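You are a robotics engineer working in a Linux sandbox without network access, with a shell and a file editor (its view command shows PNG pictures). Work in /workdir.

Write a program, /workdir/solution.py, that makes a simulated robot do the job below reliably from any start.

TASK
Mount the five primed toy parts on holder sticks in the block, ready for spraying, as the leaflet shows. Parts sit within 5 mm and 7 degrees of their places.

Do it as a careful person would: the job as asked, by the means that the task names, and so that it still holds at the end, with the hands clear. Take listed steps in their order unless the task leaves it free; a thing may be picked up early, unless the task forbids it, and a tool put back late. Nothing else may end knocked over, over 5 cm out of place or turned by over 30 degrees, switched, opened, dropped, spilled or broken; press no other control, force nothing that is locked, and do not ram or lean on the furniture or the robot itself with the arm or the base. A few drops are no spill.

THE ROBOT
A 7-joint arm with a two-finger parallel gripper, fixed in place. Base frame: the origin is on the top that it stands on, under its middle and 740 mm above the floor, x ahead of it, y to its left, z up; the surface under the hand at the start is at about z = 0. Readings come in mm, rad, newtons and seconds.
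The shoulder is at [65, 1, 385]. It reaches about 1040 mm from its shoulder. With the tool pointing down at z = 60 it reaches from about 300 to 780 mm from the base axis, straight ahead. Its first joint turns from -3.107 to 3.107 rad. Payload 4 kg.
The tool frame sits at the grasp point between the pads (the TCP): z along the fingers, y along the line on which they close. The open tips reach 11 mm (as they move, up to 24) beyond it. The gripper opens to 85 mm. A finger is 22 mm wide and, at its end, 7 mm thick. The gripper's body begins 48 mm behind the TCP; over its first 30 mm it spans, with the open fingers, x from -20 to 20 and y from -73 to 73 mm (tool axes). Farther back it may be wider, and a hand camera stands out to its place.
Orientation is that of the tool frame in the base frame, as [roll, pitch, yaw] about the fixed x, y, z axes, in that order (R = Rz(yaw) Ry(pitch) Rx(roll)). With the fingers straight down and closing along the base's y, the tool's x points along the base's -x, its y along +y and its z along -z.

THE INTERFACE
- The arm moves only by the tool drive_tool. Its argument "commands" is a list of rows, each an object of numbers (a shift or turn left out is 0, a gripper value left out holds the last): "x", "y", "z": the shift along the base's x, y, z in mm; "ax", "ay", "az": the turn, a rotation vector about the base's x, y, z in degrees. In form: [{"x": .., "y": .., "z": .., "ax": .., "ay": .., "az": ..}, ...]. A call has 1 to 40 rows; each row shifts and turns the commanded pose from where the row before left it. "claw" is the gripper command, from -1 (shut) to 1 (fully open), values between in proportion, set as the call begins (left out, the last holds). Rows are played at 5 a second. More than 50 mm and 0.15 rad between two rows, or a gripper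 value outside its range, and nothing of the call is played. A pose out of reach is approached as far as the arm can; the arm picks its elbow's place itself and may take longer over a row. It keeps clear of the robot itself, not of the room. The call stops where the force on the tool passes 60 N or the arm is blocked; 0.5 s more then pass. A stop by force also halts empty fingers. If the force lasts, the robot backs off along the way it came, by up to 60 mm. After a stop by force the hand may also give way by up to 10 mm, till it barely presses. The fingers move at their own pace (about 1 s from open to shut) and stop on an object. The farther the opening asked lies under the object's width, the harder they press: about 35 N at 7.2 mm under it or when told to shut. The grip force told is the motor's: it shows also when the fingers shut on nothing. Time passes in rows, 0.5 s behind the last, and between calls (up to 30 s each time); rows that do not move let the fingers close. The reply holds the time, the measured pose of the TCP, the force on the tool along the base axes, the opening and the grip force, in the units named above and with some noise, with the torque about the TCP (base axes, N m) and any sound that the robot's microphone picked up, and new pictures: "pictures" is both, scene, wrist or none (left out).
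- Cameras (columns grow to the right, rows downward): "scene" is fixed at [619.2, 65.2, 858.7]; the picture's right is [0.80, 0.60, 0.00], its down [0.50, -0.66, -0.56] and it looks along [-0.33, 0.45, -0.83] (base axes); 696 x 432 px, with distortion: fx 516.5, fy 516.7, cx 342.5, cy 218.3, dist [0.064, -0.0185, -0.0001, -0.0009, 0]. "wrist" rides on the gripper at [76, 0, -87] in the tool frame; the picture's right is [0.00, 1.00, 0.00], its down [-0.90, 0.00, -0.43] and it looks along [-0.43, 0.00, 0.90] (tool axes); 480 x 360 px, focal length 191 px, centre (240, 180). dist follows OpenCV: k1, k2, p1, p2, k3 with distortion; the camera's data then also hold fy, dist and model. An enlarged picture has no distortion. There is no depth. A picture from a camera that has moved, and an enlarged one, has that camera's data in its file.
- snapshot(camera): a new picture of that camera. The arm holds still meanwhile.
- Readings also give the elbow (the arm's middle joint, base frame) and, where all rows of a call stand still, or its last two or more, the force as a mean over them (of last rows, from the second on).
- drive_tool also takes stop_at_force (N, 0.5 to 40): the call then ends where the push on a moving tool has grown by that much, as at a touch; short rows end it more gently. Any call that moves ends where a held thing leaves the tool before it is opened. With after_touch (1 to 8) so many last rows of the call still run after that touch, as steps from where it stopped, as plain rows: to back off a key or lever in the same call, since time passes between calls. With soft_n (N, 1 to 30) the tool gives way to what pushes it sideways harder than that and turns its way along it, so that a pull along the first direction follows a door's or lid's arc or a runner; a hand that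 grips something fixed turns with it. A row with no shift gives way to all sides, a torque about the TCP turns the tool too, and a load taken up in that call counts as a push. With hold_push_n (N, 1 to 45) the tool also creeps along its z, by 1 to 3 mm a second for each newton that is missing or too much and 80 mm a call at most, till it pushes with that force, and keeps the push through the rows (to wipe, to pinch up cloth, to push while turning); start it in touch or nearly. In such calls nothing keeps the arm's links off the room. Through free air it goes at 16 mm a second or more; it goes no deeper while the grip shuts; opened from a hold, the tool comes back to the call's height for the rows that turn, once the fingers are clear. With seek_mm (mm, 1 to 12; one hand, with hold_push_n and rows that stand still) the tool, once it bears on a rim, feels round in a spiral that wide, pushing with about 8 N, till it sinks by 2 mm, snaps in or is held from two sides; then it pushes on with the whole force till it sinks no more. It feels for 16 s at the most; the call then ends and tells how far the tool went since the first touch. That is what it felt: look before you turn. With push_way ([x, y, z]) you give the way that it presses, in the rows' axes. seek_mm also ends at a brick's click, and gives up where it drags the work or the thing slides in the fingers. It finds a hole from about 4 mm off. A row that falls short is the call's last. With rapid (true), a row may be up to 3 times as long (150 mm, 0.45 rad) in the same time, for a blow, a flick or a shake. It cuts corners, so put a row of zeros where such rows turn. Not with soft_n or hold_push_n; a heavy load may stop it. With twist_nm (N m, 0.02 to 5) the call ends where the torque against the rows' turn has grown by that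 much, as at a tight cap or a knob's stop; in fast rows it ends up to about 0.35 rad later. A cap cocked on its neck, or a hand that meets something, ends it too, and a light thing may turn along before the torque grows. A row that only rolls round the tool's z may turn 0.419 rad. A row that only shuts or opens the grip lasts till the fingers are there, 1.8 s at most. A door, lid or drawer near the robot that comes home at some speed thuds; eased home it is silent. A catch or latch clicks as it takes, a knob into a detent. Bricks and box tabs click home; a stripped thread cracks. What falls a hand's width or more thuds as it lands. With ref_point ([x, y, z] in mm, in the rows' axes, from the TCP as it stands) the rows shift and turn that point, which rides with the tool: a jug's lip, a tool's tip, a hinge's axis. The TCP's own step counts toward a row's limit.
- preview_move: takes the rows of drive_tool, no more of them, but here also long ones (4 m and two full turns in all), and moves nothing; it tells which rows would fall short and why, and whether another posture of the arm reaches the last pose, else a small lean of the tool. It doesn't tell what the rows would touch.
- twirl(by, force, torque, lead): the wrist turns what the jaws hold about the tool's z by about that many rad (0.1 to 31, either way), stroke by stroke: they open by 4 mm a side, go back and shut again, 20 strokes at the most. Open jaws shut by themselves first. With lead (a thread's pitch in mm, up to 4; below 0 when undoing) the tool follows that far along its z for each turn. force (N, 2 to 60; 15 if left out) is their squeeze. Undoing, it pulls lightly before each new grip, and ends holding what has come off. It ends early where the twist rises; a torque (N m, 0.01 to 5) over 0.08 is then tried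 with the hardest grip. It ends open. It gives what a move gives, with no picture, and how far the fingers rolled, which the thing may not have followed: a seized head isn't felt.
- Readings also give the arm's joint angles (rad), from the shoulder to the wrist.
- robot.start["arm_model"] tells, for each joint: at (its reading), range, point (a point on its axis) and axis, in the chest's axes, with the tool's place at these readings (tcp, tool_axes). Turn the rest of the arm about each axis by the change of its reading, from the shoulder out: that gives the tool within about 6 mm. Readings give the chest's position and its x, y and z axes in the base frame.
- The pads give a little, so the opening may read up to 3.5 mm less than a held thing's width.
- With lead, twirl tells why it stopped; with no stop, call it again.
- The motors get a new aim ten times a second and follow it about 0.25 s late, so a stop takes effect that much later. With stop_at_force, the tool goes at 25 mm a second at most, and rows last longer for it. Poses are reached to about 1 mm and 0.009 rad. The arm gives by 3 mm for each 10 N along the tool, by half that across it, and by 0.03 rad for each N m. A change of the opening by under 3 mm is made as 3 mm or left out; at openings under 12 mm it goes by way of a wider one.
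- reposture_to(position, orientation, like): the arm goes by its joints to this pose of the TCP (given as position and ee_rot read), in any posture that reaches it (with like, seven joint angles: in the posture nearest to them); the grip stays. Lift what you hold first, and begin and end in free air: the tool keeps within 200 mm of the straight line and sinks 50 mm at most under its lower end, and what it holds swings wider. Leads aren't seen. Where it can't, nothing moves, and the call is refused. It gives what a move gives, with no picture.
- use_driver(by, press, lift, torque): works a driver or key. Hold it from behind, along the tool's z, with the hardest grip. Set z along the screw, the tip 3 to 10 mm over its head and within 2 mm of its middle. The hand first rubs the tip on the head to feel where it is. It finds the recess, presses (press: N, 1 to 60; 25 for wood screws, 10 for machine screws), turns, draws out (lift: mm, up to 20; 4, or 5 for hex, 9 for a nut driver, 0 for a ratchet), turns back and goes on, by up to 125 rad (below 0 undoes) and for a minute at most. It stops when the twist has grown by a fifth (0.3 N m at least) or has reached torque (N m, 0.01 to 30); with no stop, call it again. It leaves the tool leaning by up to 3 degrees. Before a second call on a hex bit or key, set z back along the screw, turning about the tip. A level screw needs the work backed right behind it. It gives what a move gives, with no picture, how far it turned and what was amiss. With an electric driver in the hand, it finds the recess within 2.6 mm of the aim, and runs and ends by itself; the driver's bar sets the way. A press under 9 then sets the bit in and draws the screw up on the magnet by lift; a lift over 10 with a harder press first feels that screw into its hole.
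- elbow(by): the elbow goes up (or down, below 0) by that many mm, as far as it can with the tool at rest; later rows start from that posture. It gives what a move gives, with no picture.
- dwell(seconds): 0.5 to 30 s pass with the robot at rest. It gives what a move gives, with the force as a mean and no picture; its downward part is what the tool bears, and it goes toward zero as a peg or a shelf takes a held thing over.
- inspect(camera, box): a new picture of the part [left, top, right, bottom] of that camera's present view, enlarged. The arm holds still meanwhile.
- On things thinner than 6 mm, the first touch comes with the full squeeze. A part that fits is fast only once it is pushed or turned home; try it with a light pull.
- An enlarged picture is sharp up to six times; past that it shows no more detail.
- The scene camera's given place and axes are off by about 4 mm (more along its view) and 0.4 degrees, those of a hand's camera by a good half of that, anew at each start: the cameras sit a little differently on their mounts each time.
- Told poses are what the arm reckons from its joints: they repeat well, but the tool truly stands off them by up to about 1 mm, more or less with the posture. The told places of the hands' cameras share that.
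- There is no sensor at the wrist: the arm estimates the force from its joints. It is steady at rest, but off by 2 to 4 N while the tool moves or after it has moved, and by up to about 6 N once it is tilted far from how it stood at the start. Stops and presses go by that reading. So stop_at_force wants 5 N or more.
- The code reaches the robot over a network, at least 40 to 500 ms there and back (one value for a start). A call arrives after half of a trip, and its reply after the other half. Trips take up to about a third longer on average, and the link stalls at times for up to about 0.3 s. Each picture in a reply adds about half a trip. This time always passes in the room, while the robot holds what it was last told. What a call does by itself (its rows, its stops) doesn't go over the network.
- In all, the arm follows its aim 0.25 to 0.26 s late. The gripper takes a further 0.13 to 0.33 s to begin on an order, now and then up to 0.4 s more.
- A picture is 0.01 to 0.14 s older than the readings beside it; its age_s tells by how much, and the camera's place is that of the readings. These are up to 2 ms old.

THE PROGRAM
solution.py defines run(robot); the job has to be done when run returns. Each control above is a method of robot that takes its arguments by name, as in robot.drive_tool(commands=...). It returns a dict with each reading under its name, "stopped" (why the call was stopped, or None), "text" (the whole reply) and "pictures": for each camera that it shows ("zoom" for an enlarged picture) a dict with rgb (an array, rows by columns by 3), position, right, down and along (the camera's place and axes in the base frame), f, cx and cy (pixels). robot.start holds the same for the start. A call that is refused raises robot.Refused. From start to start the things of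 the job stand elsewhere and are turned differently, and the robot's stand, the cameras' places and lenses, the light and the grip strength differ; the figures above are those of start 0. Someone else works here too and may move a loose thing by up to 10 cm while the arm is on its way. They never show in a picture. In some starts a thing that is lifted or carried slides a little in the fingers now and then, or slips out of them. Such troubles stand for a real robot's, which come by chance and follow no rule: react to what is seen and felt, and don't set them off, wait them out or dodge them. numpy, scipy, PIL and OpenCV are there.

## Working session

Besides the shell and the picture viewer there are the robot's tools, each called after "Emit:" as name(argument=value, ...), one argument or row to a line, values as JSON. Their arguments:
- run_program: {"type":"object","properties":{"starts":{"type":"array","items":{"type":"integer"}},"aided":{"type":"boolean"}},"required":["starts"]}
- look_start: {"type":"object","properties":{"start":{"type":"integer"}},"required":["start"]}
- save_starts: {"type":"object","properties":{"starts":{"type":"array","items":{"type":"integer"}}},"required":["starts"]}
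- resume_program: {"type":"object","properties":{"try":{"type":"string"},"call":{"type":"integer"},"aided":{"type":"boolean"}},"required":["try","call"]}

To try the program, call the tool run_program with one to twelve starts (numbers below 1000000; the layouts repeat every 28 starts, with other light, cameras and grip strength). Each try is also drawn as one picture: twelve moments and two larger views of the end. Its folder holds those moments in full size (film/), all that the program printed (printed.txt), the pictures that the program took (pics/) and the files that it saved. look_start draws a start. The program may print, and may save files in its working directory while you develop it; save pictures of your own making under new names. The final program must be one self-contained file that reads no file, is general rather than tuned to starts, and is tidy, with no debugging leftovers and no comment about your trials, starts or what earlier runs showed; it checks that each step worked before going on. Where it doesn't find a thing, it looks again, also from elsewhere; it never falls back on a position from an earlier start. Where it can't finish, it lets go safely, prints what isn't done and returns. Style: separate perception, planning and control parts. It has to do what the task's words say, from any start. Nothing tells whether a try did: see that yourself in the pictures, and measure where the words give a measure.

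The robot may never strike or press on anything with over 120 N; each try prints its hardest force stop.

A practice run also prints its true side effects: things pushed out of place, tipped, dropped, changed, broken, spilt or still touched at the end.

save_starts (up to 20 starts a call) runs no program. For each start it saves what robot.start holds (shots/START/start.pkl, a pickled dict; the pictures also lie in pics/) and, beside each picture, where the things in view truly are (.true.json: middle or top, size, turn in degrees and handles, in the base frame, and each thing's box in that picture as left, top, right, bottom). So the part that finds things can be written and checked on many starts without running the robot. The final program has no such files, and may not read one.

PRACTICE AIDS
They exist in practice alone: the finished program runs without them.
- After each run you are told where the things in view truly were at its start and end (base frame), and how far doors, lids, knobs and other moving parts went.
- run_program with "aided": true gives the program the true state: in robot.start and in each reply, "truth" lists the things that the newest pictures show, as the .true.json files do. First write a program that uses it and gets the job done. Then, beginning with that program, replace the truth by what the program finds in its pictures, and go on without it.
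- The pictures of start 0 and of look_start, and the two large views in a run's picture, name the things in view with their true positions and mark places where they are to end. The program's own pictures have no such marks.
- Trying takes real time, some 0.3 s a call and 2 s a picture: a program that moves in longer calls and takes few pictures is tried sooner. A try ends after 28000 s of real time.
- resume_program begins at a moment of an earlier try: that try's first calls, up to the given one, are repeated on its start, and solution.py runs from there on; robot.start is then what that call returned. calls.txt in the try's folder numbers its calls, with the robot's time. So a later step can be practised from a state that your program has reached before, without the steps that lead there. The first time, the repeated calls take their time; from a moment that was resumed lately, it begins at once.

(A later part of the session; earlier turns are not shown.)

View /workdir/runs/038_start143/film.png

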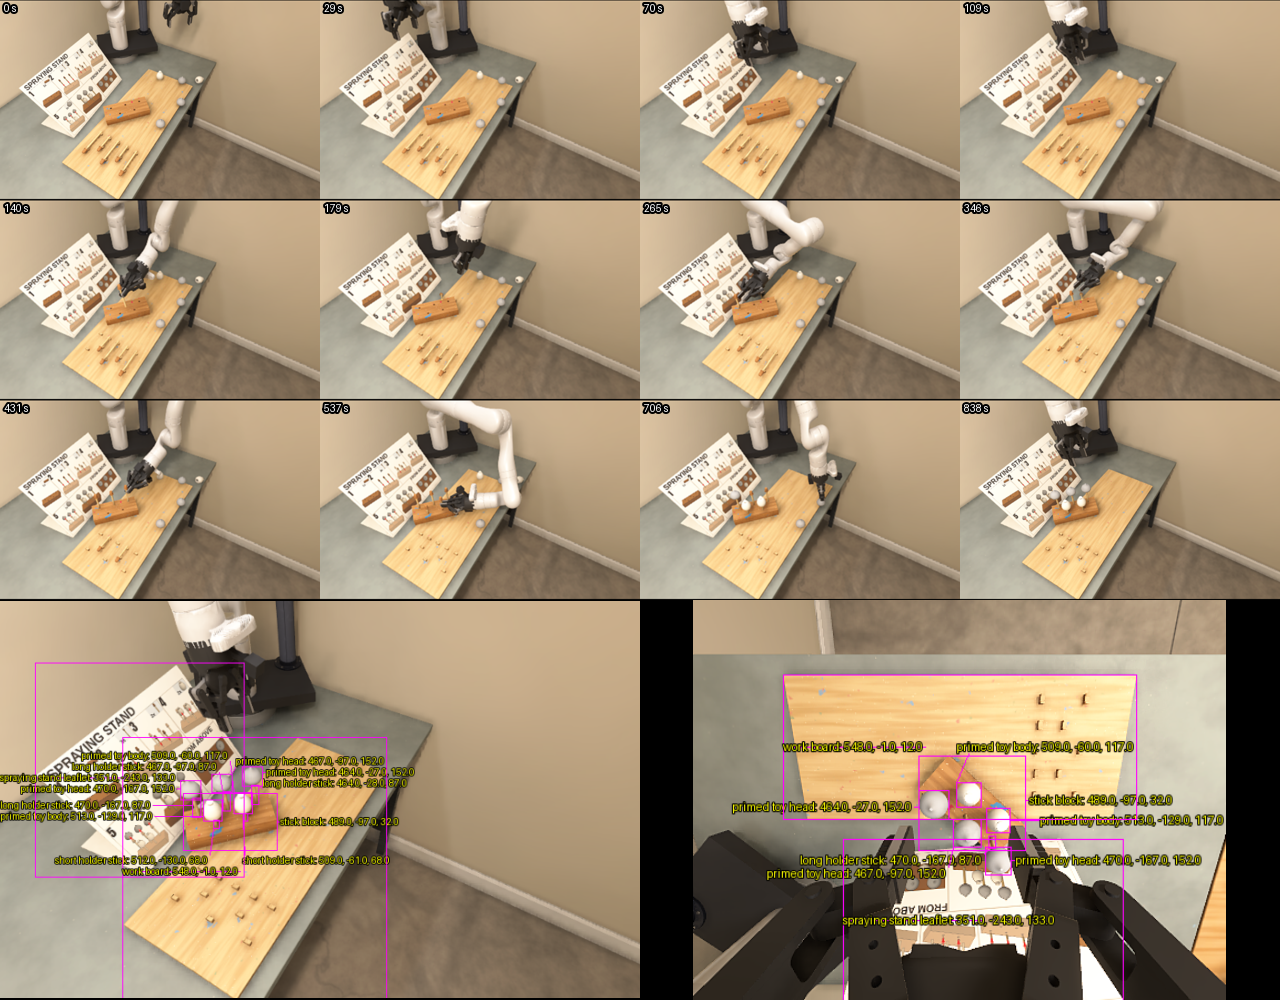

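```bash
cd /workdir; sed -n 1,380p src/2_perception.py
```

```text
# ======================================================================================================================
# Perception
# ======================================================================================================================

@dataclass(eq=False)
class Camera:
    name: str
    pose: np.ndarray = field(default_factory=lambda: np.eye(4))  # its true pose in the frame of the told one


class Lens:
    """A camera's projection at one moment, and the solids that may hide things from it."""

    def __init__(self, picture, camera, blinds=()):
        self.camera, self.blinds, self.range_map = camera, list(blinds), None
        self.told = pose_of(picture["position"], np.array([picture[k] for k in ("right", "down", "along")]).T)
        self.focal = np.array([picture["f"], picture.get("fy", picture["f"])])
        self.centre = np.array([picture["cx"], picture["cy"]]) - 0.5
        self.bend = picture.get("dist", (0, 0))[:2]
        self.size = np.array(picture["rgb"].shape[1::-1])

    @property
    def pose(self):
        return self.told @ self.camera.pose

    @property
    def eye(self):
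        return place_of(self.pose)

    def project(self, points):
        local = (points - self.eye) @ self.pose[:3, :3]
        flat = np.clip(local[..., :2] / np.maximum(local[..., 2:], 1), -2, 2)
        square = np.minimum(dot(flat, flat), 1)[..., None]
        return flat * (1 + square * (self.bend[0] + square * self.bend[1])) * self.focal + self.centre

    def pixel_size(self, points):
        return np.maximum((points - self.eye) @ axis_of(self.pose), 1) / self.focal[0]

    def frames(self, pixels, margin=2):
        x, y = np.moveaxis(pixels, -1, 0)
        return (x > margin) & (y > margin) & (x < self.size[0] - 1 - margin) & (y < self.size[1] - 1 - margin)

    def add_blinds(self, boxes):
        self.blinds, self.range_map = self.blinds + boxes, None

    def free_range(self, rays):
        return np.min([np.full(rays.shape[:-1], 1e4)] + [blind.entry(self.eye, rays) for blind in self.blinds], 0)

    def sees(self, points, balls=()):
        """Whether points are in the picture, and hidden neither by the blinds nor by the balls."""
        pixels, distance = self.project(points), np.sqrt(dot(points - self.eye, points - self.eye))
        if distance.size > 2000:
            if self.range_map is None:
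                flat = (np.moveaxis(np.mgrid[2:self.size[0]:4, 2:self.size[1]:4], 0, -1) - self.centre) / self.focal
                self.range_map = self.free_range(unit(np.insert(flat, 2, 1, -1) @ self.pose[:3, :3].T))
            cells = np.clip(pixels.astype(int) // 4, 0, np.subtract(self.range_map.shape, 1))
            return self.frames(pixels) & (self.range_map[cells[..., 0], cells[..., 1]] > distance - 5)
        rays = (points - self.eye) / distance[..., None]
        seen = self.frames(pixels) & (self.free_range(rays) > distance - 1)
        if len(balls):
            offsets = balls[:, :3] - self.eye
            along = rays @ offsets.T
            inside = balls[:, 3] ** 2 - dot(offsets, offsets) + along ** 2
            seen &= ~((inside > 0) & (along > 0) & (along - np.sqrt(abs(inside)) < distance[..., None])).any(-1)
        return seen


class View(Lens):
    """A picture, as brightness and two hues whose steps don't depend on the exposure."""
    OPPONENTS = np.array([[0.2, 0.3, 0.1], [1.5, -1.5, 0], [0.5, 0.5, -1]], np.float32).T

    def __init__(self, picture, camera, blinds=()):
        super().__init__(picture, camera, blinds)
        self.colour = np.log(picture["rgb"].astype(np.float32) + 25) @ self.OPPONENTS
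        self.smooth = cv2.GaussianBlur(self.colour, (0, 0), 0.8)
        self.edge_maps = {}

    @staticmethod
    def sample(image, pixels):
        flat = pixels.reshape(-1, 2).astype(np.float32)
        rows = np.resize(flat, (len(flat) // 1024 + 1, 1024, 2))
        values = cv2.remap(image, rows, None, cv2.INTER_LINEAR, borderMode=cv2.BORDER_REPLICATE)
        return values.reshape(-1, image.shape[2])[:len(flat)].reshape(pixels.shape[:-1] + image.shape[2:])

    def colour_at(self, points):
        return self.sample(self.smooth, self.project(points))

    def edge_map(self, blur):
        """The edges' directions as doubled angles, spread by about that many pixels; faint edges count less."""
        step = int(np.clip(np.round(2 * np.log2(blur)), 0, 8))
        if step not in self.edge_maps:
            blur = 2 ** (step / 2)
            smooth = cv2.GaussianBlur(self.colour, (0, 0), 0.7 + 0.2 * blur)
            gx, gy = (cv2.Sobel(smooth, -1, *order, scale=1 / 8) for order in ((1, 0), (0, 1)))
            tensor = np.dstack([dot(gx, gx) - dot(gy, gy), 2 * dot(gx, gy), dot(gx, gx) + dot(gy, gy)])
            tensor = cv2.GaussianBlur(tensor, (0, 0), blur)
            self.edge_maps[step] = tensor[..., :2] / (tensor[..., 2:] + 4e-4 / blur)
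        return self.edge_maps[step]

    def agreement(self, points, tangents, slack):
        """From -1 to 1: whether the picture has an edge of that direction within some mm of each point."""
        pixels = self.project(points)
        x, y = np.moveaxis(unit(np.cross(points - self.eye, tangents) @ self.pose[:3, :2]), -1, 0)
        edges = self.sample(self.edge_map(slack / np.median(self.pixel_size(points.reshape(-1, 3)[::17]))), pixels)
        return edges[..., 0] * (x * x - y * y) + edges[..., 1] * 2 * x * y

    def across(self, points, tangents):
        return unit(np.cross(points - self.eye, tangents))

    def edge_offsets(self, points, tangents, reach):
        """How far across its tangent the likeliest edge lies from each point, and how clear that edge is (0 to 1)."""
        pixel, normals = self.pixel_size(points)[:, None], self.across(points, tangents)
        reach = np.maximum(reach, 2.0 * pixel)
        steps = np.linspace(-1, 1, 2 * int(min(np.median(reach / pixel), 30) * 1.5) + 5) * (reach + pixel)
        lines = points[:, None] + normals[:, None] * steps[..., None]
        colours = np.mean([self.colour_at(lines + (tangents * pixel * side)[:, None]) for side in (-1.2, 0, 1.2)], 0)
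        pitch = steps[:, 1:2] - steps[:, :1]
        slope = np.linalg.norm(np.gradient(colours, axis=1), axis=-1) * pixel / pitch
        before, here, after = slope[:, :-2], slope[:, 1:-1], slope[:, 2:]
        peaks = np.where((here >= before) & (here > after), here, 0)
        best = np.arange(len(points)), (np.sqrt(peaks) * np.exp(-(steps[:, 1:-1] / reach) ** 2)).argmax(1)
        between = 0.5 * (after - before)[best] / np.maximum((2 * here - before - after)[best], 1e-9)
        clarity = peaks[best] ** 2 / (peaks[best] ** 2 + 6e-4)
        return steps[:, 1:-1][best] + np.clip(between, -1, 1) * pitch[:, 0], clarity


@lru_cache(maxsize=None)
def lathe_surface(kind):
    """A net of points and normals over a turned thing. Sharp corners get a fan of normals."""
    corners = np.vstack([[0, 0], kind.profile, [0, kind.length]])
    sides = np.diff(corners, axis=0)
    slopes = np.arctan2(-sides[:, 0], sides[:, 1])
    bends = np.r_[0, np.diff(slopes), 0]
    rounded = np.where(abs(bends) < np.radians(25), bends / 2, 0)
    rows = []
    for i, side in enumerate(sides):
        begin, end = slopes[i] - rounded[i], slopes[i] + rounded[i + 1]
        rows += [[*corners[i] + side * t, begin + (end - begin) * t]
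                 for t in np.linspace(0, 1, int(np.linalg.norm(side) / 3) + 2)]
    radius, height, slope = np.array(rows).T[:, :, None, None]
    spokes = circle(1, 0, 24)[0]
    return radius * spokes + height * UP, np.cos(slope) * spokes + np.sin(slope) * UP


def lathe_outline(kind, eye):
    """Points and tangents of a turned thing's silhouette and marks, seen from a place in its frame."""
    points, normals = lathe_surface(kind)
    net = np.concatenate([points, normals, dot(normals, eye - points)[..., None]], -1)
    found = []
    for a, b in ((net[:-1], net[1:]), (net, np.roll(net, 1, 1))):
        turning = a[..., 6] * b[..., 6] < 0
        a, b = a[turning], b[turning]
        found.append(a + (b - a) * a[:, 6:] / (a[:, 6:] - b[:, 6:]))
    found = np.vstack(found)
    edges = [(found[:, :3], unit(np.cross(found[:, 3:6], found[:, :3] - eye)))]
    edges += [circle(r, h * UP, 12) for r, h, way in kind.marks if way * unit(eye - h * UP)[2] > 0.25]
    points, tangents = map(np.vstack, zip(*edges))
    towards = points[:, None] + unit(eye - points)[:, None] * np.geomspace(1, kind.length, 24)[:, None]
    hidden = np.hypot(towards[..., 0], towards[..., 1]) < kind.radius_at(towards[..., 2]) - 0.4
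    points, tangents = points[~hidden.any(1)], tangents[~hidden.any(1)]
    spaced = np.unique(np.round(unit(points - eye) * np.linalg.norm(eye) / 1.5), axis=0, return_index=True)[1]
    return points[spaced], tangents[spaced]


def slab_outline(kind, eye):
    """Points and tangents of a slab's edges and holes, seen from a place in its frame."""
    solid = kind.solid
    ends, eye = np.array([solid.low, solid.high]), carried(inverse(solid.frame), [eye])[0]
    facing = np.array([eye < ends[0], eye > ends[1]])
    edges = [circle(HOLE_RADIUS, hole, 10) for hole in kind.holes]
    for (along, a, b), i, j in product(((0, 1, 2), (1, 0, 2), (2, 0, 1)), (0, 1), (0, 1)):
        if (b == 2 and j == 1) if kind.top_only else (facing[i, a] or facing[j, b]):
            count = int((ends[1, along] - ends[0, along]) ** 0.7 / 3) + 1
            points = np.zeros((count, 3))
            points[:, along] = np.linspace(*ends[:, along], 2 * count + 1)[1::2]
            points[:, a], points[:, b] = ends[i, a], ends[j, b]
            edges.append((points, np.tile(np.eye(3)[along], (count, 1))))
    points, tangents = map(np.vstack, zip(*edges))
    return carried(solid.frame, points), tangents @ solid.frame[:3, :3].T


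def outline(kind, pose, lens):
    """Points and tangents of the edges that a thing in that pose shows to a camera."""
    trace = lathe_outline if isinstance(kind, Lathe) else slab_outline
    points, tangents = trace(kind, carried(inverse(pose), [lens.eye])[0])
    return carried(pose, points), tangents @ pose[:3, :3].T


def seen_outline(thing, lens, others=()):
    """The part of a thing's outline that isn't hidden, also by other things, and its share of the whole."""
    points, tangents = outline(thing.kind, thing.pose, lens)
    seen = lens.sees(points, balls_of(t for t in others if t is not thing))
    return points[seen], tangents[seen], seen.mean()


def match_of(thing, views, others=(), slack=0.6):
    """How well the pictures bear out a thing's outline (up to 1), and how many whole views of it they add up to."""
    total = shown = 0.0
    for view in views:
        points, tangents, share = seen_outline(thing, view, others)
        if share:
            offset, _ = view.edge_offsets(points, tangents, 2 * slack)
            nearness = np.exp(-(offset / np.hypot(slack, 0.7 * view.pixel_size(points))) ** 2)
            total, shown = total + share * (view.agreement(points, tangents, slack) * nearness).mean(), shown + share
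    return total / max(shown, 0.2), shown


def sweep(kind, poses, shifts, views, slack, keep=1):
    """The best matches among all the poses, each shifted in all the ways."""
    total, shown = np.zeros((2, len(poses), len(shifts)))
    for view, (i, pose) in product(views, enumerate(poses)):
        framed = np.flatnonzero(view.frames(view.project(Thing(kind, pose).middle + shifts), margin=-150))
        if len(framed):
            points, tangents = outline(kind, pose, view)
            points = points + shifts[framed, None]
            seen = view.sees(points)
            total[i, framed] += (view.agreement(points, tangents, slack) * seen).mean(1)
            shown[i, framed] += seen.mean(1)
    scores = total / (shown + 0.5)
    best = np.unravel_index(np.argsort(-scores, axis=None)[:keep], scores.shape)
    return [Thing(kind, shifted(poses[i], shifts[j]), scores[i, j]) for i, j in zip(*best)]


def grid(reach, pitch, heights=(0,)):
    """Level shifts within a square."""
    x, y = (np.arange(-(r // pitch), r // pitch + 1) * pitch for r in np.broadcast_to(reach, 2))
    return np.array(list(product(x, y, heights)), float)


@dataclass
class Play:
    """How far a fit may plausibly shift (mm) and turn (degrees) a thing or a camera, along and about given axes."""
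    shift: tuple
    rotation: tuple
    axes: np.ndarray = field(default_factory=lambda: np.eye(3))

    @property
    def basis(self):
        return np.kron(np.eye(2), self.axes) * np.r_[self.shift, np.radians(self.rotation)]


ON_THE_LEVEL = Play((15, 15, 0), (0, 0, 10))
LEANING = Play((15, 15, 1), (2, 2, 10))
FIXED = Play((0, 0, 0), (0, 0, 0))
LEAFLET_PLAY = Play((15, 15, 3), (1, 1, 10))
SCENE_CAMERA_PLAY = Play((4, 4, 10), (0.4, 0.4, 0.4))
HAND_CAMERA_PLAY = Play((2.5, 2.5, 3.5), (0.3, 0.3, 0.3))


def fit(plays, views, reaches, others=()):
    """Moves things and cameras, each within its play, till the things' outlines lie on the pictures' edges."""
    bodies = list(plays)
    things = [b for b in bodies if isinstance(b, Thing)]
    spent = np.zeros(6 * len(bodies))
    for reach in reaches:
        slopes, offsets, weights = [], [], []
        for view, thing in product(views, things):
            points, tangents, share = seen_outline(thing, view, others)
            if not share:
                continue
            normals = view.across(points, tangents)
            offset, clarity = view.edge_offsets(points, tangents, reach)
            slope = np.zeros((len(points), len(bodies), 6))
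            twist = np.c_[normals, np.cross(points - thing.middle, normals)]
            slope[:, bodies.index(thing)] = twist @ plays[thing].basis
            if view.camera in plays:
                twist = np.c_[normals, np.cross(points - view.eye, normals)] @ np.kron(np.eye(2), view.pose[:3, :3])
                slope[:, bodies.index(view.camera)] = -twist @ plays[view.camera].basis
            noise = np.hypot(0.25 + 0.25 * reach, 0.5 * view.pixel_size(points))
            slopes.append(slope.reshape(len(points), -1) / noise[:, None])
            offsets.append(offset / noise)
            weights.append(clarity * min(1, 30 / len(points)))
        if not slopes:
            break
        slopes, offsets, weights = map(np.concatenate, (slopes, offsets, weights))
        step = np.zeros_like(spent)
        for width in (4, 2, 1.2, 0.8):
            weighted = slopes.T * (weights / (1 + ((offsets - slopes @ step) / width) ** 2) ** 2)
            step = np.linalg.solve(weighted @ slopes + np.eye(len(step)), weighted @ offsets - spent)
        spent += step
        for body, move in zip(bodies, step.reshape(-1, 6)):
            shift, rotation = np.split(plays[body].basis @ move, 2)
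            if isinstance(body, Camera):
                body.pose = body.pose @ pose_of(shift, turn(rotation))
            else:
                body.pose = pose_of(body.middle + shift, turn(rotation)) @ shifted(body.pose, -body.middle)
    for thing in things:
        thing.match, thing.shown = match_of(thing, views, others)


def best_fit(guesses, views, reaches, play=ON_THE_LEVEL, others=()):
    for guess in guesses:
        fit({guess: play}, views, reaches, others)
    return max(guesses, key=lambda thing: thing.match)


def all_round(pitch, span=360):
    return yawed(np.radians(np.arange(0, span, pitch)))


def spaced(things, gap):
    """The best matches that keep a gap between them."""
    kept = []
    for thing in sorted(things, key=lambda t: -t.match):
        if all(np.linalg.norm(thing.middle - other.middle) > gap for other in kept):
            kept.append(thing)
    return kept


def free_play(thing, shift, degrees):
    """The play of a turned thing that may shift and tilt in any way."""
    return Play((shift,) * 3, (degrees, degrees, 0), thing.pose[:3, :3])


def mark_match(kind, poses, views):
    """How clearly the circles on a turned thing's end faces show, summed over the views, for each of the poses."""
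    total = np.zeros(len(poses))
    for view, (radius, height, way) in product(views, kind.marks):
        points, tangents = circle(radius, height * UP, 16)
        points, tangents = carried(poses, points), tangents @ np.swapaxes(poses[:, :3, :3], 1, 2)
        facing = np.interp(way * dot(unit(view.eye - points.mean(1)), axis_of(poses)), (0.3, 0.9), (0, 1))
        total += facing * (view.agreement(points, tangents, 0.5) * view.sees(points)).mean(1)
    return total


def evidence_for(thing, views, others=()):
    """What speaks for a turned thing's pose. Its marks are faint, so they count apart from its silhouette."""
    match, shown = match_of(Thing(thing.kind.unmarked, thing.pose), views, others)
    return shown * (match - 0.2) + 0.4 * mark_match(thing.kind, thing.pose[None], views)[0]


def seen_alone(thing, view, others=()):
    """A thing where one view sees it. That may be a place of its own, as the cameras differ a bit."""
    seen = Thing(thing.kind, thing.pose)
    fit({seen: Play((2, 2, 2), (0, 0, 0))}, [view], (2, 1, 0.7), others)
    return seen


def evidence_for_tilt(part, views, others):
    return sum(evidence_for(seen_alone(part, view, others), [view], others) for view in views)


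def turned_about(pose, pivot, vectors):
    return pose_of(pivot, turn(vectors)) @ shifted(pose, -pivot)


def best_of_each_tilt(guesses):
    return sorted({axis_of(g.pose).tobytes(): g for g in reversed(guesses)}.values(), key=lambda g: -g.match)


def retilted(part, views, others=()):
    """A part with its tilt searched anew. It is nearly a ball, so a fit alone may come to rest at a wrong tilt."""
    kind, centre, nudges = part.kind, part.middle + axis_of(part.pose), np.vstack([np.zeros(3), np.eye(3), -np.eye(3)])
    coarse, fine = (turned_about(part.pose, centre, np.radians(grid(30, pitch)) @ part.pose[:3, :3].T)
                    for pitch in (5, 1))
    poses = [guess.pose for guess in best_of_each_tilt(sweep(kind.unmarked, coarse, nudges, views, 0.8, keep=60))[:3]]
    poses += [fine[mark_match(kind, fine, [view]).argmax()] for view in views]
    guesses = [Thing(kind, pose) for pose in poses]
    for guess in guesses:
        fit({guess: free_play(guess, 2, 5)}, views, (2, 1.5, 1, 0.7), others)
    return max([part] + guesses, key=lambda guess: evidence_for_tilt(guess, views, others) + 0.1 * (guess is part))


def find_board(views):
    """The board is sought where it is in front of the arm and within its reach."""
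    places = grid(900, 25)
    places = places[(places[:, 0] > 100) & (abs(np.linalg.norm(places, axis=1) - 560) < 280)]
    guesses = sweep(BOARD, pose_of(UP * BOARD_TOP, all_round(4, 180)), places, views, 12, keep=10)
    best_fit(guesses, views, (25, 15, 8, 4, 2), Play((15, 15, 3), (0.3, 0.3, 10)))
    return max(guesses, key=lambda guess: guess.evidence)


def refound_board(board, views):
    """The board found again within some cm, and not mistaken for the table's edge beside it."""
    poses = board.pose @ pose_of(rotation=yawed(np.radians(np.arange(-4, 5))))
    return best_fit(sweep(BOARD, poses, grid(72, 4), views, 3, keep=4), views, (5, 3, 2))


def tints(spots, views, board):
    """How the colour at each spot differs from the board's, in each view; not a number where it is hidden."""
```

```bash
cd /workdir && sed -n 381,740p src/2_perception.py
```

```text
    wood, steps = carried(board.pose, grid((320, 130), 20)), []
    for view in views:
        seen = view.sees(wood)
        step = view.colour_at(spots) - np.median(view.colour_at(wood[seen] if seen.any() else wood), 0)
        steps.append(np.where(view.sees(spots)[..., None] & (seen.sum() > 20), step, np.nan))
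    return np.array(steps)


def find_block(views, board, former=None):
    """The block is redder than the board. It is taken to have turned by less than a right angle since it was seen."""
    places = carried(board.pose, grid((380, 200), 8, [BLOCK_TOP - BOARD_TOP]))
    redness = tints(places[:, None] + grid(24, 12), views, board)[..., 1]
    red_share = (redness > 0.09).sum((0, 2)) / (np.isfinite(redness).sum((0, 2)) + 5)
    turns = all_round(6)
    if former:
        turns = turns[turns[:, :, 0] @ former.pose[:3, 0] > 0]
    reddest = places[np.argsort(-red_share)[:400]]
    guesses = spaced(sweep(BLOCK, pose_of(rotation=turns), reddest, views, 4, keep=30), 15)[:3]
    if not former:
        guesses += [Thing(BLOCK, guess.pose @ HALF_TURN) for guess in guesses]
    return best_fit(guesses, views, (12, 8, 4, 2, 1))


def apparent_shift(block, view):
    """How far from its place one view alone sees the block."""
    seen = sweep(BLOCK, [block.pose], grid(30, 2), [view], 3)[0]
    fit({seen: Play((5, 5, 5), (0, 0, 2))}, [view], (6, 4, 2, 1))
    return seen.middle - block.middle


def shift_camera(view, apparent):
    """Moves a view's camera so that what it saw shifted by that much is seen in its place."""
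    view.camera.pose = view.camera.pose @ pose_of(-apparent @ view.pose[:3, :3])


def calibrate_hand_camera(block, views):
    """Fits the hand camera's mount, and the block that it returns, to views from several sides. Each of them sees the
    block shifted by as much as the camera is off, and those shifts give the fit its start."""
    camera, shifts = views[0].camera, [apparent_shift(block, view) for view in views] + [np.zeros(3)]
    slopes = [np.c_[np.eye(3)[:, :2], -view.pose[:3, :3]] for view in views] + [0.2 * np.eye(5)[2:]]
    moves = np.linalg.lstsq(np.vstack(slopes), np.concatenate(shifts), rcond=None)[0]
    block, camera.pose = Thing(BLOCK, shifted(block.pose, [*moves[:2], 0])), camera.pose @ pose_of(moves[2:])
    fit({block: ON_THE_LEVEL, camera: HAND_CAMERA_PLAY}, views, (6, 4, 3, 2))
    block = best_fit([block, Thing(BLOCK, block.pose @ HALF_TURN)], views, (2, 1))
    fit({block: ON_THE_LEVEL, camera: HAND_CAMERA_PLAY}, views, (2, 1, 1, 0.7))
    return block


def calibrate_scene_camera(world, wide, close):
    """Fits the scene camera's mount to a wide view of the board and a close one of the block, whose place is known."""
    shift_camera(close, apparent_shift(world.block, close))
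    fit({world.block: FIXED, close.camera: SCENE_CAMERA_PLAY}, [close], (5, 3, 2))
    fit({world.block: FIXED, world.board: Play((2, 2, 0), (0, 0, 0.3)), close.camera: SCENE_CAMERA_PLAY}, [wide, close],
        (8, 5, 3, 2, 1, 1))


def find_leaflet(views, board):
    """The leaflet is a sheet that faces the first view, paler than the board and not darker."""
    def merits(things):
        face = carried(LEAFLET.solid.frame, grid((200, 140), 40) + [0, 148, 0])
        steps = tints(carried(np.array([t.pose for t in things]), face), views, board)
        paper = ((steps[..., 0] > -0.08) & (steps[..., 2] < -0.2)).sum((0, 2))
        return paper / (np.isfinite(steps[..., 0]).sum((0, 2)) + 10) + [t.match for t in things]

    turns = all_round(4)
    turns = turns[turns[:, :, 1] @ unit((board.middle - views[0].eye) * [1, 1, 0]) > 0.1]
    guesses = sweep(LEAFLET, pose_of(board.middle * [1, 1, 0], turns), grid(510, 15), views, 8, keep=200)
    guesses = [guesses[i] for i in np.argsort(-merits(guesses))[:10]]
    best_fit(guesses, views, (15, 10, 6, 4, 2), LEAFLET_PLAY)
    return guesses[merits(guesses).argmax()]


def round_spots(views, world, known):
    """Places on the board and the table round it that hold a pale ball of a part's size, and aren't yet explained."""
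    spots = []
    for tile in carried(world.board.pose, grid((480, 160), 160)):
        places = tile + grid(80, 5) @ world.board.pose[:3, :3].T
        places[:, 2] = world.floor_at(places) - 3
        spots += sweep(BALL, [pose_of(tile)], places - tile, views, 2.5, keep=40)
    spots = [s for s in spots if min(slab.solid.distance(s.middle) for slab in (world.block, world.leaflet)) > 12
             and all(np.linalg.norm(s.middle - thing.middle) > 25 for thing in known if thing.kind in PARTS)]
    spots = [s for s in spaced(spots, 30)[:12] if s.match > 0.25]
    for spot in spots:
        fit({spot: Play((5, 5, 5), (0, 0, 0))}, views, (5, 3), known)
    return [s.middle for s in spots if whiteness(s.middle, views, world.board) is not None]


def whiteness(middle, views, board):
    """Above zero for the bodies' warm white, below it for the heads' grey, None for other colours."""
    steps = tints(middle + grid(6, 6) + UP * 5, views, board).reshape(-1, 3)
    steps = steps[steps[:, 2] < -0.18]
    if len(steps) < 5:
        return None
    brightness, _, yellow = np.median(steps, 0)
    return float(np.clip(brightness - 0.06 + 3 * (yellow + 0.365), -0.1, 0.1))


def socket_darkness(part, views):
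    """From -1 to 1: whether a part's socket, where it faces a camera, looks darker than the foot round it."""
    spots, votes = carried(part.pose, np.vstack([[0, 0, 0], circle(10.5, 0, 6)[0]])), []
    for view in views:
        if dot(unit(spots[0] - view.eye), axis_of(part.pose)) > 0.3 and view.sees(spots).all():
            brightness = view.colour_at(spots)[:, 0]
            votes.append(np.clip((np.median(brightness[1:]) - brightness[0]) / 0.1 - 1, -1, 1))
    return np.mean(votes) if votes else 0.0


def identify_part(middle, views, world, kinds=PARTS, white=0.0, others=()):
    """The kind and the pose that best explain a ball at a place: upright unless the pictures say otherwise."""
    tilts = np.concatenate([all_round(20) @ pitched(np.radians(tilt)) for tilt in (35, 70, 100, 125)])
    options = []
    for kind in kinds:
        colour = white if kind is BODY else -white
        upright = sweep(kind, [pose_of(middle * [1, 1, 0] + UP * world.floor_at(middle))], grid(6, 2), views, 1.5)[0]
        fit({upright: Play((5, 5, 0.7), (0, 0, 0))}, views, (4, 2, 1), others)
        options.append((upright.match + colour + 0.06, upright))
        if upright.match < 0.7:
            poses = pose_of(middle - tilts[:, :, 2] * (kind.waist + 1), tilts)
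            guesses = best_of_each_tilt(sweep(kind, poses, grid(2.5, 2.5, (-2.5, 0, 2.5)), views, 1.5, keep=40))
            for guess in sorted(guesses, key=lambda g: -g.match - 0.1 * socket_darkness(g, views))[:3]:
                fit({guess: free_play(guess, 5, 20)}, views, (5, 3, 2, 1), others)
                if degrees_between(axis_of(guess.pose), UP) > 12:
                    options.append((guess.match + colour + 0.1 * socket_darkness(guess, views), guess))
    part = max(options, key=lambda option: option[0])[1]
    return retilted(part, views, others) if degrees_between(axis_of(part.pose), UP) > 12 else part


def cork_spots(views, world, known):
    """Places on the board and the table round it that are as red as a cork, and aren't yet explained."""
    spots = carried(world.board.pose, grid((560, 240), 3))
    spots[:, 2] = world.floor_at(spots) + 11
    spots = spots[(world.block.solid.distance(spots) > 12) & (world.leaflet.solid.distance(spots) > 6)]
    for ball in balls_of(known):
        spots = spots[np.linalg.norm(spots - ball[:3], axis=1) > ball[3] + 3]
    redness = np.clip(tints(spots, views, world.board)[..., 1], 0, 0.3)
    redness = np.nansum(redness, 0) / (np.isfinite(redness).sum(0) + 0.3)
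    spots, redness, found = spots[redness > 0.08], redness[redness > 0.08], []
    while len(spots) and len(found) < 10:
        best = max(KDTree(spots).query_ball_point(spots, 8), key=lambda near: redness[near].sum())
        if redness[best].sum() < 1.2:
            break
        found.append(np.average(spots[best], 0, redness[best]))
        far = np.linalg.norm(spots - found[-1], axis=1) > 18
        spots, redness = spots[far], redness[far]
    return found


def on_axis(thing, heights):
    return carried(thing.pose, np.outer(heights, UP))


def rod_contrast(stick, heights, views):
    """The colour of a stick's rod at some heights, less the colour beside it."""
    points, steps = on_axis(stick, heights), [np.zeros(3)]
    for view in views:
        aside = 8 * view.across(points, axis_of(stick.pose))
        step = view.colour_at(points) - (view.colour_at(points + aside) + view.colour_at(points - aside)) / 2
        steps += list(step[view.sees(points)])
    return np.median(steps, 0)


def is_stick_coloured(stick, views, board):
    """Whether a stick's cork is redder than the board, and its rod isn't."""
    cork, rod = (tints(on_axis(stick, stick.kind.length - depths), views, board)[..., 1]
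                 for depths in (np.arange(4, 15, 2), np.arange(34, 64, 3)))
    return 2 * (cork > 0.1).sum() > (cork <= 0.1).sum() and (rod < 0.07).sum() > (rod >= 0.07).sum()


def likeliest(sticks, world, others):
    """The best match, though not one that is sunk into its floor or into other things."""
    def merit(stick):
        balls = stick.balls()
        sunk = (world.floor_at(balls[:, :3]) + balls[:, 3] - balls[:, 2])[[0, -3]].max()
        return stick.match - 0.05 * max(sunk - 1.5, 0) - overlaps(stick, others)

    return max(sticks, key=merit)


def fitted(sticks, views, others):
    for stick in sticks:
        fit({stick: free_play(stick, 4, 3)}, views, (3, 2, 1.5, 1), others)
    return sticks


def resloped(stick, views, world, others):
    """A lying stick with its slope searched anew: it may lie flat on its floor, or with either end on something."""
    kind, axis = stick.kind, axis_of(stick.pose)
    cork = on_axis(stick, [kind.length - 11])[0]
    rotations = yawed(np.arctan2(axis[1], axis[0]) + np.radians(range(-8, 9, 2))) @ pitched(kind.lying_tilt)
    axes = rotations[:, :, 2]
    feet = (cork - axes * (kind.length - 11)) * [1, 1, 0] + np.outer(world.floor_at(cork) + kind.depth_under(axes), UP)
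    guesses = sweep(kind, pose_of(feet, rotations), grid(8, 2), views, 1.2, keep=2)
    best_fit(guesses, views, (3, 2, 1), others=others)
    if max(guess.match for guess in guesses + [stick]) < 0.42:
        poses = turned_about(stick.pose, cork, np.radians(grid((24, 8), 4)[:, :2]) @ [unit(np.cross(axis, UP)), UP])
        guesses += fitted(sweep(kind, poses, grid(6, 3, range(-6, 13, 3)), views, 1.5, keep=3), views, others)
    best = likeliest(guesses, world, others)
    return likeliest([Thing(kind, best.pose, best.match - 0.03, best.shown), stick], world, others)


def identify_stick(cork, views, world, others):
    """A lying stick with its cork at a place, as a long and as a short one, with a bonus for the likelier."""
    def lying(kind, rotations):
        return pose_of(cork - rotations[:, :, 2] * (kind.length - 11), rotations)

    rough = sweep(SHORT, lying(SHORT, all_round(5) @ pitched(np.pi / 2)), grid(3, 3), views, 2.5)[0]
    turns = np.concatenate([yawed(np.radians([-3, 0, 3])) @ rough.pose[:3, :3] @ pitched(dip) for dip in (0, -0.06)])
    long, short = fitted([sweep(kind, lying(kind, turns), grid(4, 2, (-2, 0, 2)), views, 1.2)[0] for kind in STICKS],
                         views, others)
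    if short.match < 0.38 or overlaps(short, others):
        turns = np.concatenate([all_round(5) @ pitched(np.radians(tilt)) for tilt in range(72, 109, 9)])
        guesses = sweep(SHORT, lying(SHORT, turns), grid(8, 4, range(-4, 17, 5)), views, 2, keep=30)
        short = likeliest([short] + fitted(best_of_each_tilt(guesses)[:6], views, others), world, others)
    short = resloped(short, views, world, others)
    lengthened = Thing(LONG, short.pose @ pose_of(UP * (SHORT.length - LONG.length)))
    long = likeliest([long] + fitted([lengthened], views, others), world, others)
    bonus = 0.3 * longness(long, short, views)
    return [(long, bonus), (short, -bonus)]


def longness(long, short, views):
    """Of two guesses for one stick: above zero if its rod goes on to the long one's end, else below."""
    heights = np.arange(4, 32, 3)
    end, rest = (rod_contrast(long, heights + begin, views) for begin in (0, LONG.length - SHORT.length + 16))
    goes_on = np.clip(end @ rest / (rest @ rest + 1e-6), 0, 1)
    return np.clip(goes_on - 0.5 + 2 * (long.match / max(short.match, 0.1) - 0.88), -0.7, 0.7)


def sticks_at_block(kind, views, world, others):
    """The best matches for a stick that lies on the block or leans on it."""
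    block, guesses = world.block, []
    places = carried(block.pose, grid((210, 150), 4)) * [1, 1, 0]
    floors, distances = world.floor_at(places), block.solid.distance(places + UP * (BLOCK_TOP - 10))
    for tilt in [kind.lying_tilt] + [np.radians(90 + way * slope) for way in (-1, 1) for slope in range(21, 66, 6)]:
        beside = (floors < BLOCK_TOP) & (distances < 50 * abs(np.tan(tilt)) + 10)
        near = (floors == BLOCK_TOP) if tilt == kind.lying_tilt else beside
        for rotation in all_round(6) @ pitched(tilt):
            axis = rotation[:, 2]
            pose = pose_of(-axis * [1, 1, 0] * kind.length * (axis[2] < 0) + UP * kind.depth_under(axis), rotation)
            shifts, balls = places[near] + np.outer(floors[near], UP), Thing(kind, pose).balls()[::2]
            gaps = (block.solid.distance(balls[:, :3] + shifts[:, None]) - balls[:, 3]).min(1)
            guesses += sweep(kind, [pose], shifts[abs(gaps) < 2.5], views, 2.5)
    guesses = sorted(guesses, key=lambda guess: -guess.match)[:24]
    for guess in guesses:
        fit({guess: free_play(guess, 4, 4)}, views, (4, 3, 2, 1), others)
    return spaced([guess for guess in guesses if guess.shown > 0.8], 20)


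def find_rack(board, sticks):
    """The rack's frame in the board's: with x towards the far end, and with the lanes where the sticks lie."""
    along, across, _ = carried(inverse(board.pose), [stick.middle for stick in sticks]).T
    aside = np.median((across + LANE / 2) % LANE - LANE / 2)
    return pose_of((0, aside, 0), yawed(np.pi * (np.median(along) > 0)))


def racked(thing, views, world, others):
    """A stick that lies in a lane of the rack, fitted anew as the saddles hold it. Any other thing stays as it is."""
    if thing.kind in PARTS or world.rack is None:
        return thing
    rack = world.board.pose @ world.rack
    lane = round(carried(inverse(rack), [thing.middle])[0, 1] / LANE)
    bedded = Thing(thing.kind, rack @ pose_of((RACK_END, lane * LANE, RACK_HEIGHT), pitched(-np.pi / 2)))
    if not is_near(thing, bedded, 9, 7):
        return thing
    others = [other for other in others if other is not thing]
    fit({bedded: Play((3, 2, 0.3), (0, 0, 1), rack[:3, :3])}, views, (4, 2, 1.5, 1), others)
    return bedded if bedded.match > 0.78 * thing.match else thing


def follow(thing, views, others=()):
    """A thing found again within a few mm of where it was."""
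    guesses = [Thing(thing.kind, thing.pose), sweep(thing.kind, [thing.pose], grid(6, 2), views, 1.2)[0]]
    best_fit(guesses, views, (3, 2, 1, 0.7), free_play(thing, 2, 1.5), [t for t in others if t is not thing])
    return max(guesses, key=lambda guess: guess.evidence)


def held_play(tool, scale=1.0):
    """A held thing slides between the pads and turns about the closing line, and hardly otherwise."""
    return Play((2 * scale, 0.8, 2 * scale), (1, 2 * scale, 1), tool[:3, :3])


def slid_guesses(thing, tool, views, angles, across):
    """The best matches for a held thing that has turned between the pads by one of the angles, and slid."""
    kind, axis, closing, guesses = thing.kind, axis_of(thing.pose), tool[:3, 1], []
    pivot = place_of(thing.pose) + axis * dot(place_of(tool) + axis_of(tool) * 10 - place_of(thing.pose), axis)
    for pose in turned_about(thing.pose, pivot, np.outer(np.radians(angles), closing)):
        plane = np.array([axis_of(pose), unit(np.cross(closing, axis_of(pose))), closing])
        shifts = grid((78 if kind in STICKS else 12, across), 3) @ plane
        shifts = shifts[can_be_held(kind, inverse(tool) @ shifted(pose, shifts))]
        guesses += sweep(kind, [pose], shifts, views, 1.5, keep=3)
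    return sorted(guesses, key=lambda guess: -guess.match)


def without(view, sticks):
    """A view less the patches where the sticks show: a small copy of each is put right before the camera."""
    veiled = copy(view)
    veiled.add_blinds([box((-0.1, 0.1), (-0.1, 0.1), (0, stick.kind.length / 100),
                           shifted(stick.pose, 0.99 * (view.eye - place_of(stick.pose)))) for stick in sticks])
    return veiled


def is_mix_up(guess, stick, views, others):
    """Whether a new guess at a held stick owes its lead to other sticks, or has one of the pictures against it."""
    views = [without(view, [other for other in others if other.kind in STICKS]) for view in views]
    gains = [evidence_for(guess, [view]) - evidence_for(stick, [view]) for view in views]
    return sum(gains) < 0.02 or min(gains) < -0.07


def find_held(thing, tool, views, others):
    """A held thing found again. It counts as having slid or turned only if that explains the pictures much better."""
    kind = thing.kind
    best = unmoved = best_fit([Thing(kind, thing.pose)], views, (3, 2, 1, 0.7), held_play(tool))
    to_beat = evidence_for(best, views) + 0.06
    searches = ([0], 0 if kind in STICKS else 6, 0.4), (range(-48, 49, 6), 9, 0.25), (range(-120, 121, 4), 18, 0.0)
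    for angles, across, enough in searches:
        for guess in slid_guesses(thing, tool, views, angles, across)[:3 + across // 3]:
            fit({guess: held_play(tool, 2)}, views, (4, 2, 1, 0.7))
            evidence = evidence_for(guess, views)
            if (evidence > to_beat and is_borne_out(guess, views, 0.25)
                    and can_be_held(kind, inverse(tool) @ guess.pose)
                    and (kind in PARTS or not is_mix_up(guess, unmoved, views, others))):
                best, to_beat = guess, evidence
        if kind in PARTS:
            best = retilted(best, views)
            to_beat = evidence_for(best, views) + 0.12
        if min(clear_matches(best, views).values(), default=1) > enough:
            break
    return best


def clear_matches(thing, views):
    """A thing's match in each view that shows a fair part of it, also by the measure of the best view."""
    looks = {view: match_of(thing, [view]) for view in views}
    fair = max([0.1] + [0.25 * shown for _, shown in looks.values()])
    return {view: match for view, (match, shown) in looks.items() if shown >= fair}


def is_refuted(thing, views):
    """Whether a view has a thing neither in its place nor a trifle aside."""
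    return any(match < 0.17 and seen_alone(thing, view).match < 0.45
               for view, match in clear_matches(thing, views).items())


def is_borne_out(thing, views, least):
    return min(clear_matches(thing, views).values(), default=0) > least


def has_gone(thing, views, others):
    """Whether a camera looks at a thing's place and none sees it there."""
    looks = [match_of(thing, [view], others, slack=1.5) for view in views]
    return any(shown > 0.75 for _, shown in looks) and not any(match > 0.25 for match, _ in looks)
```

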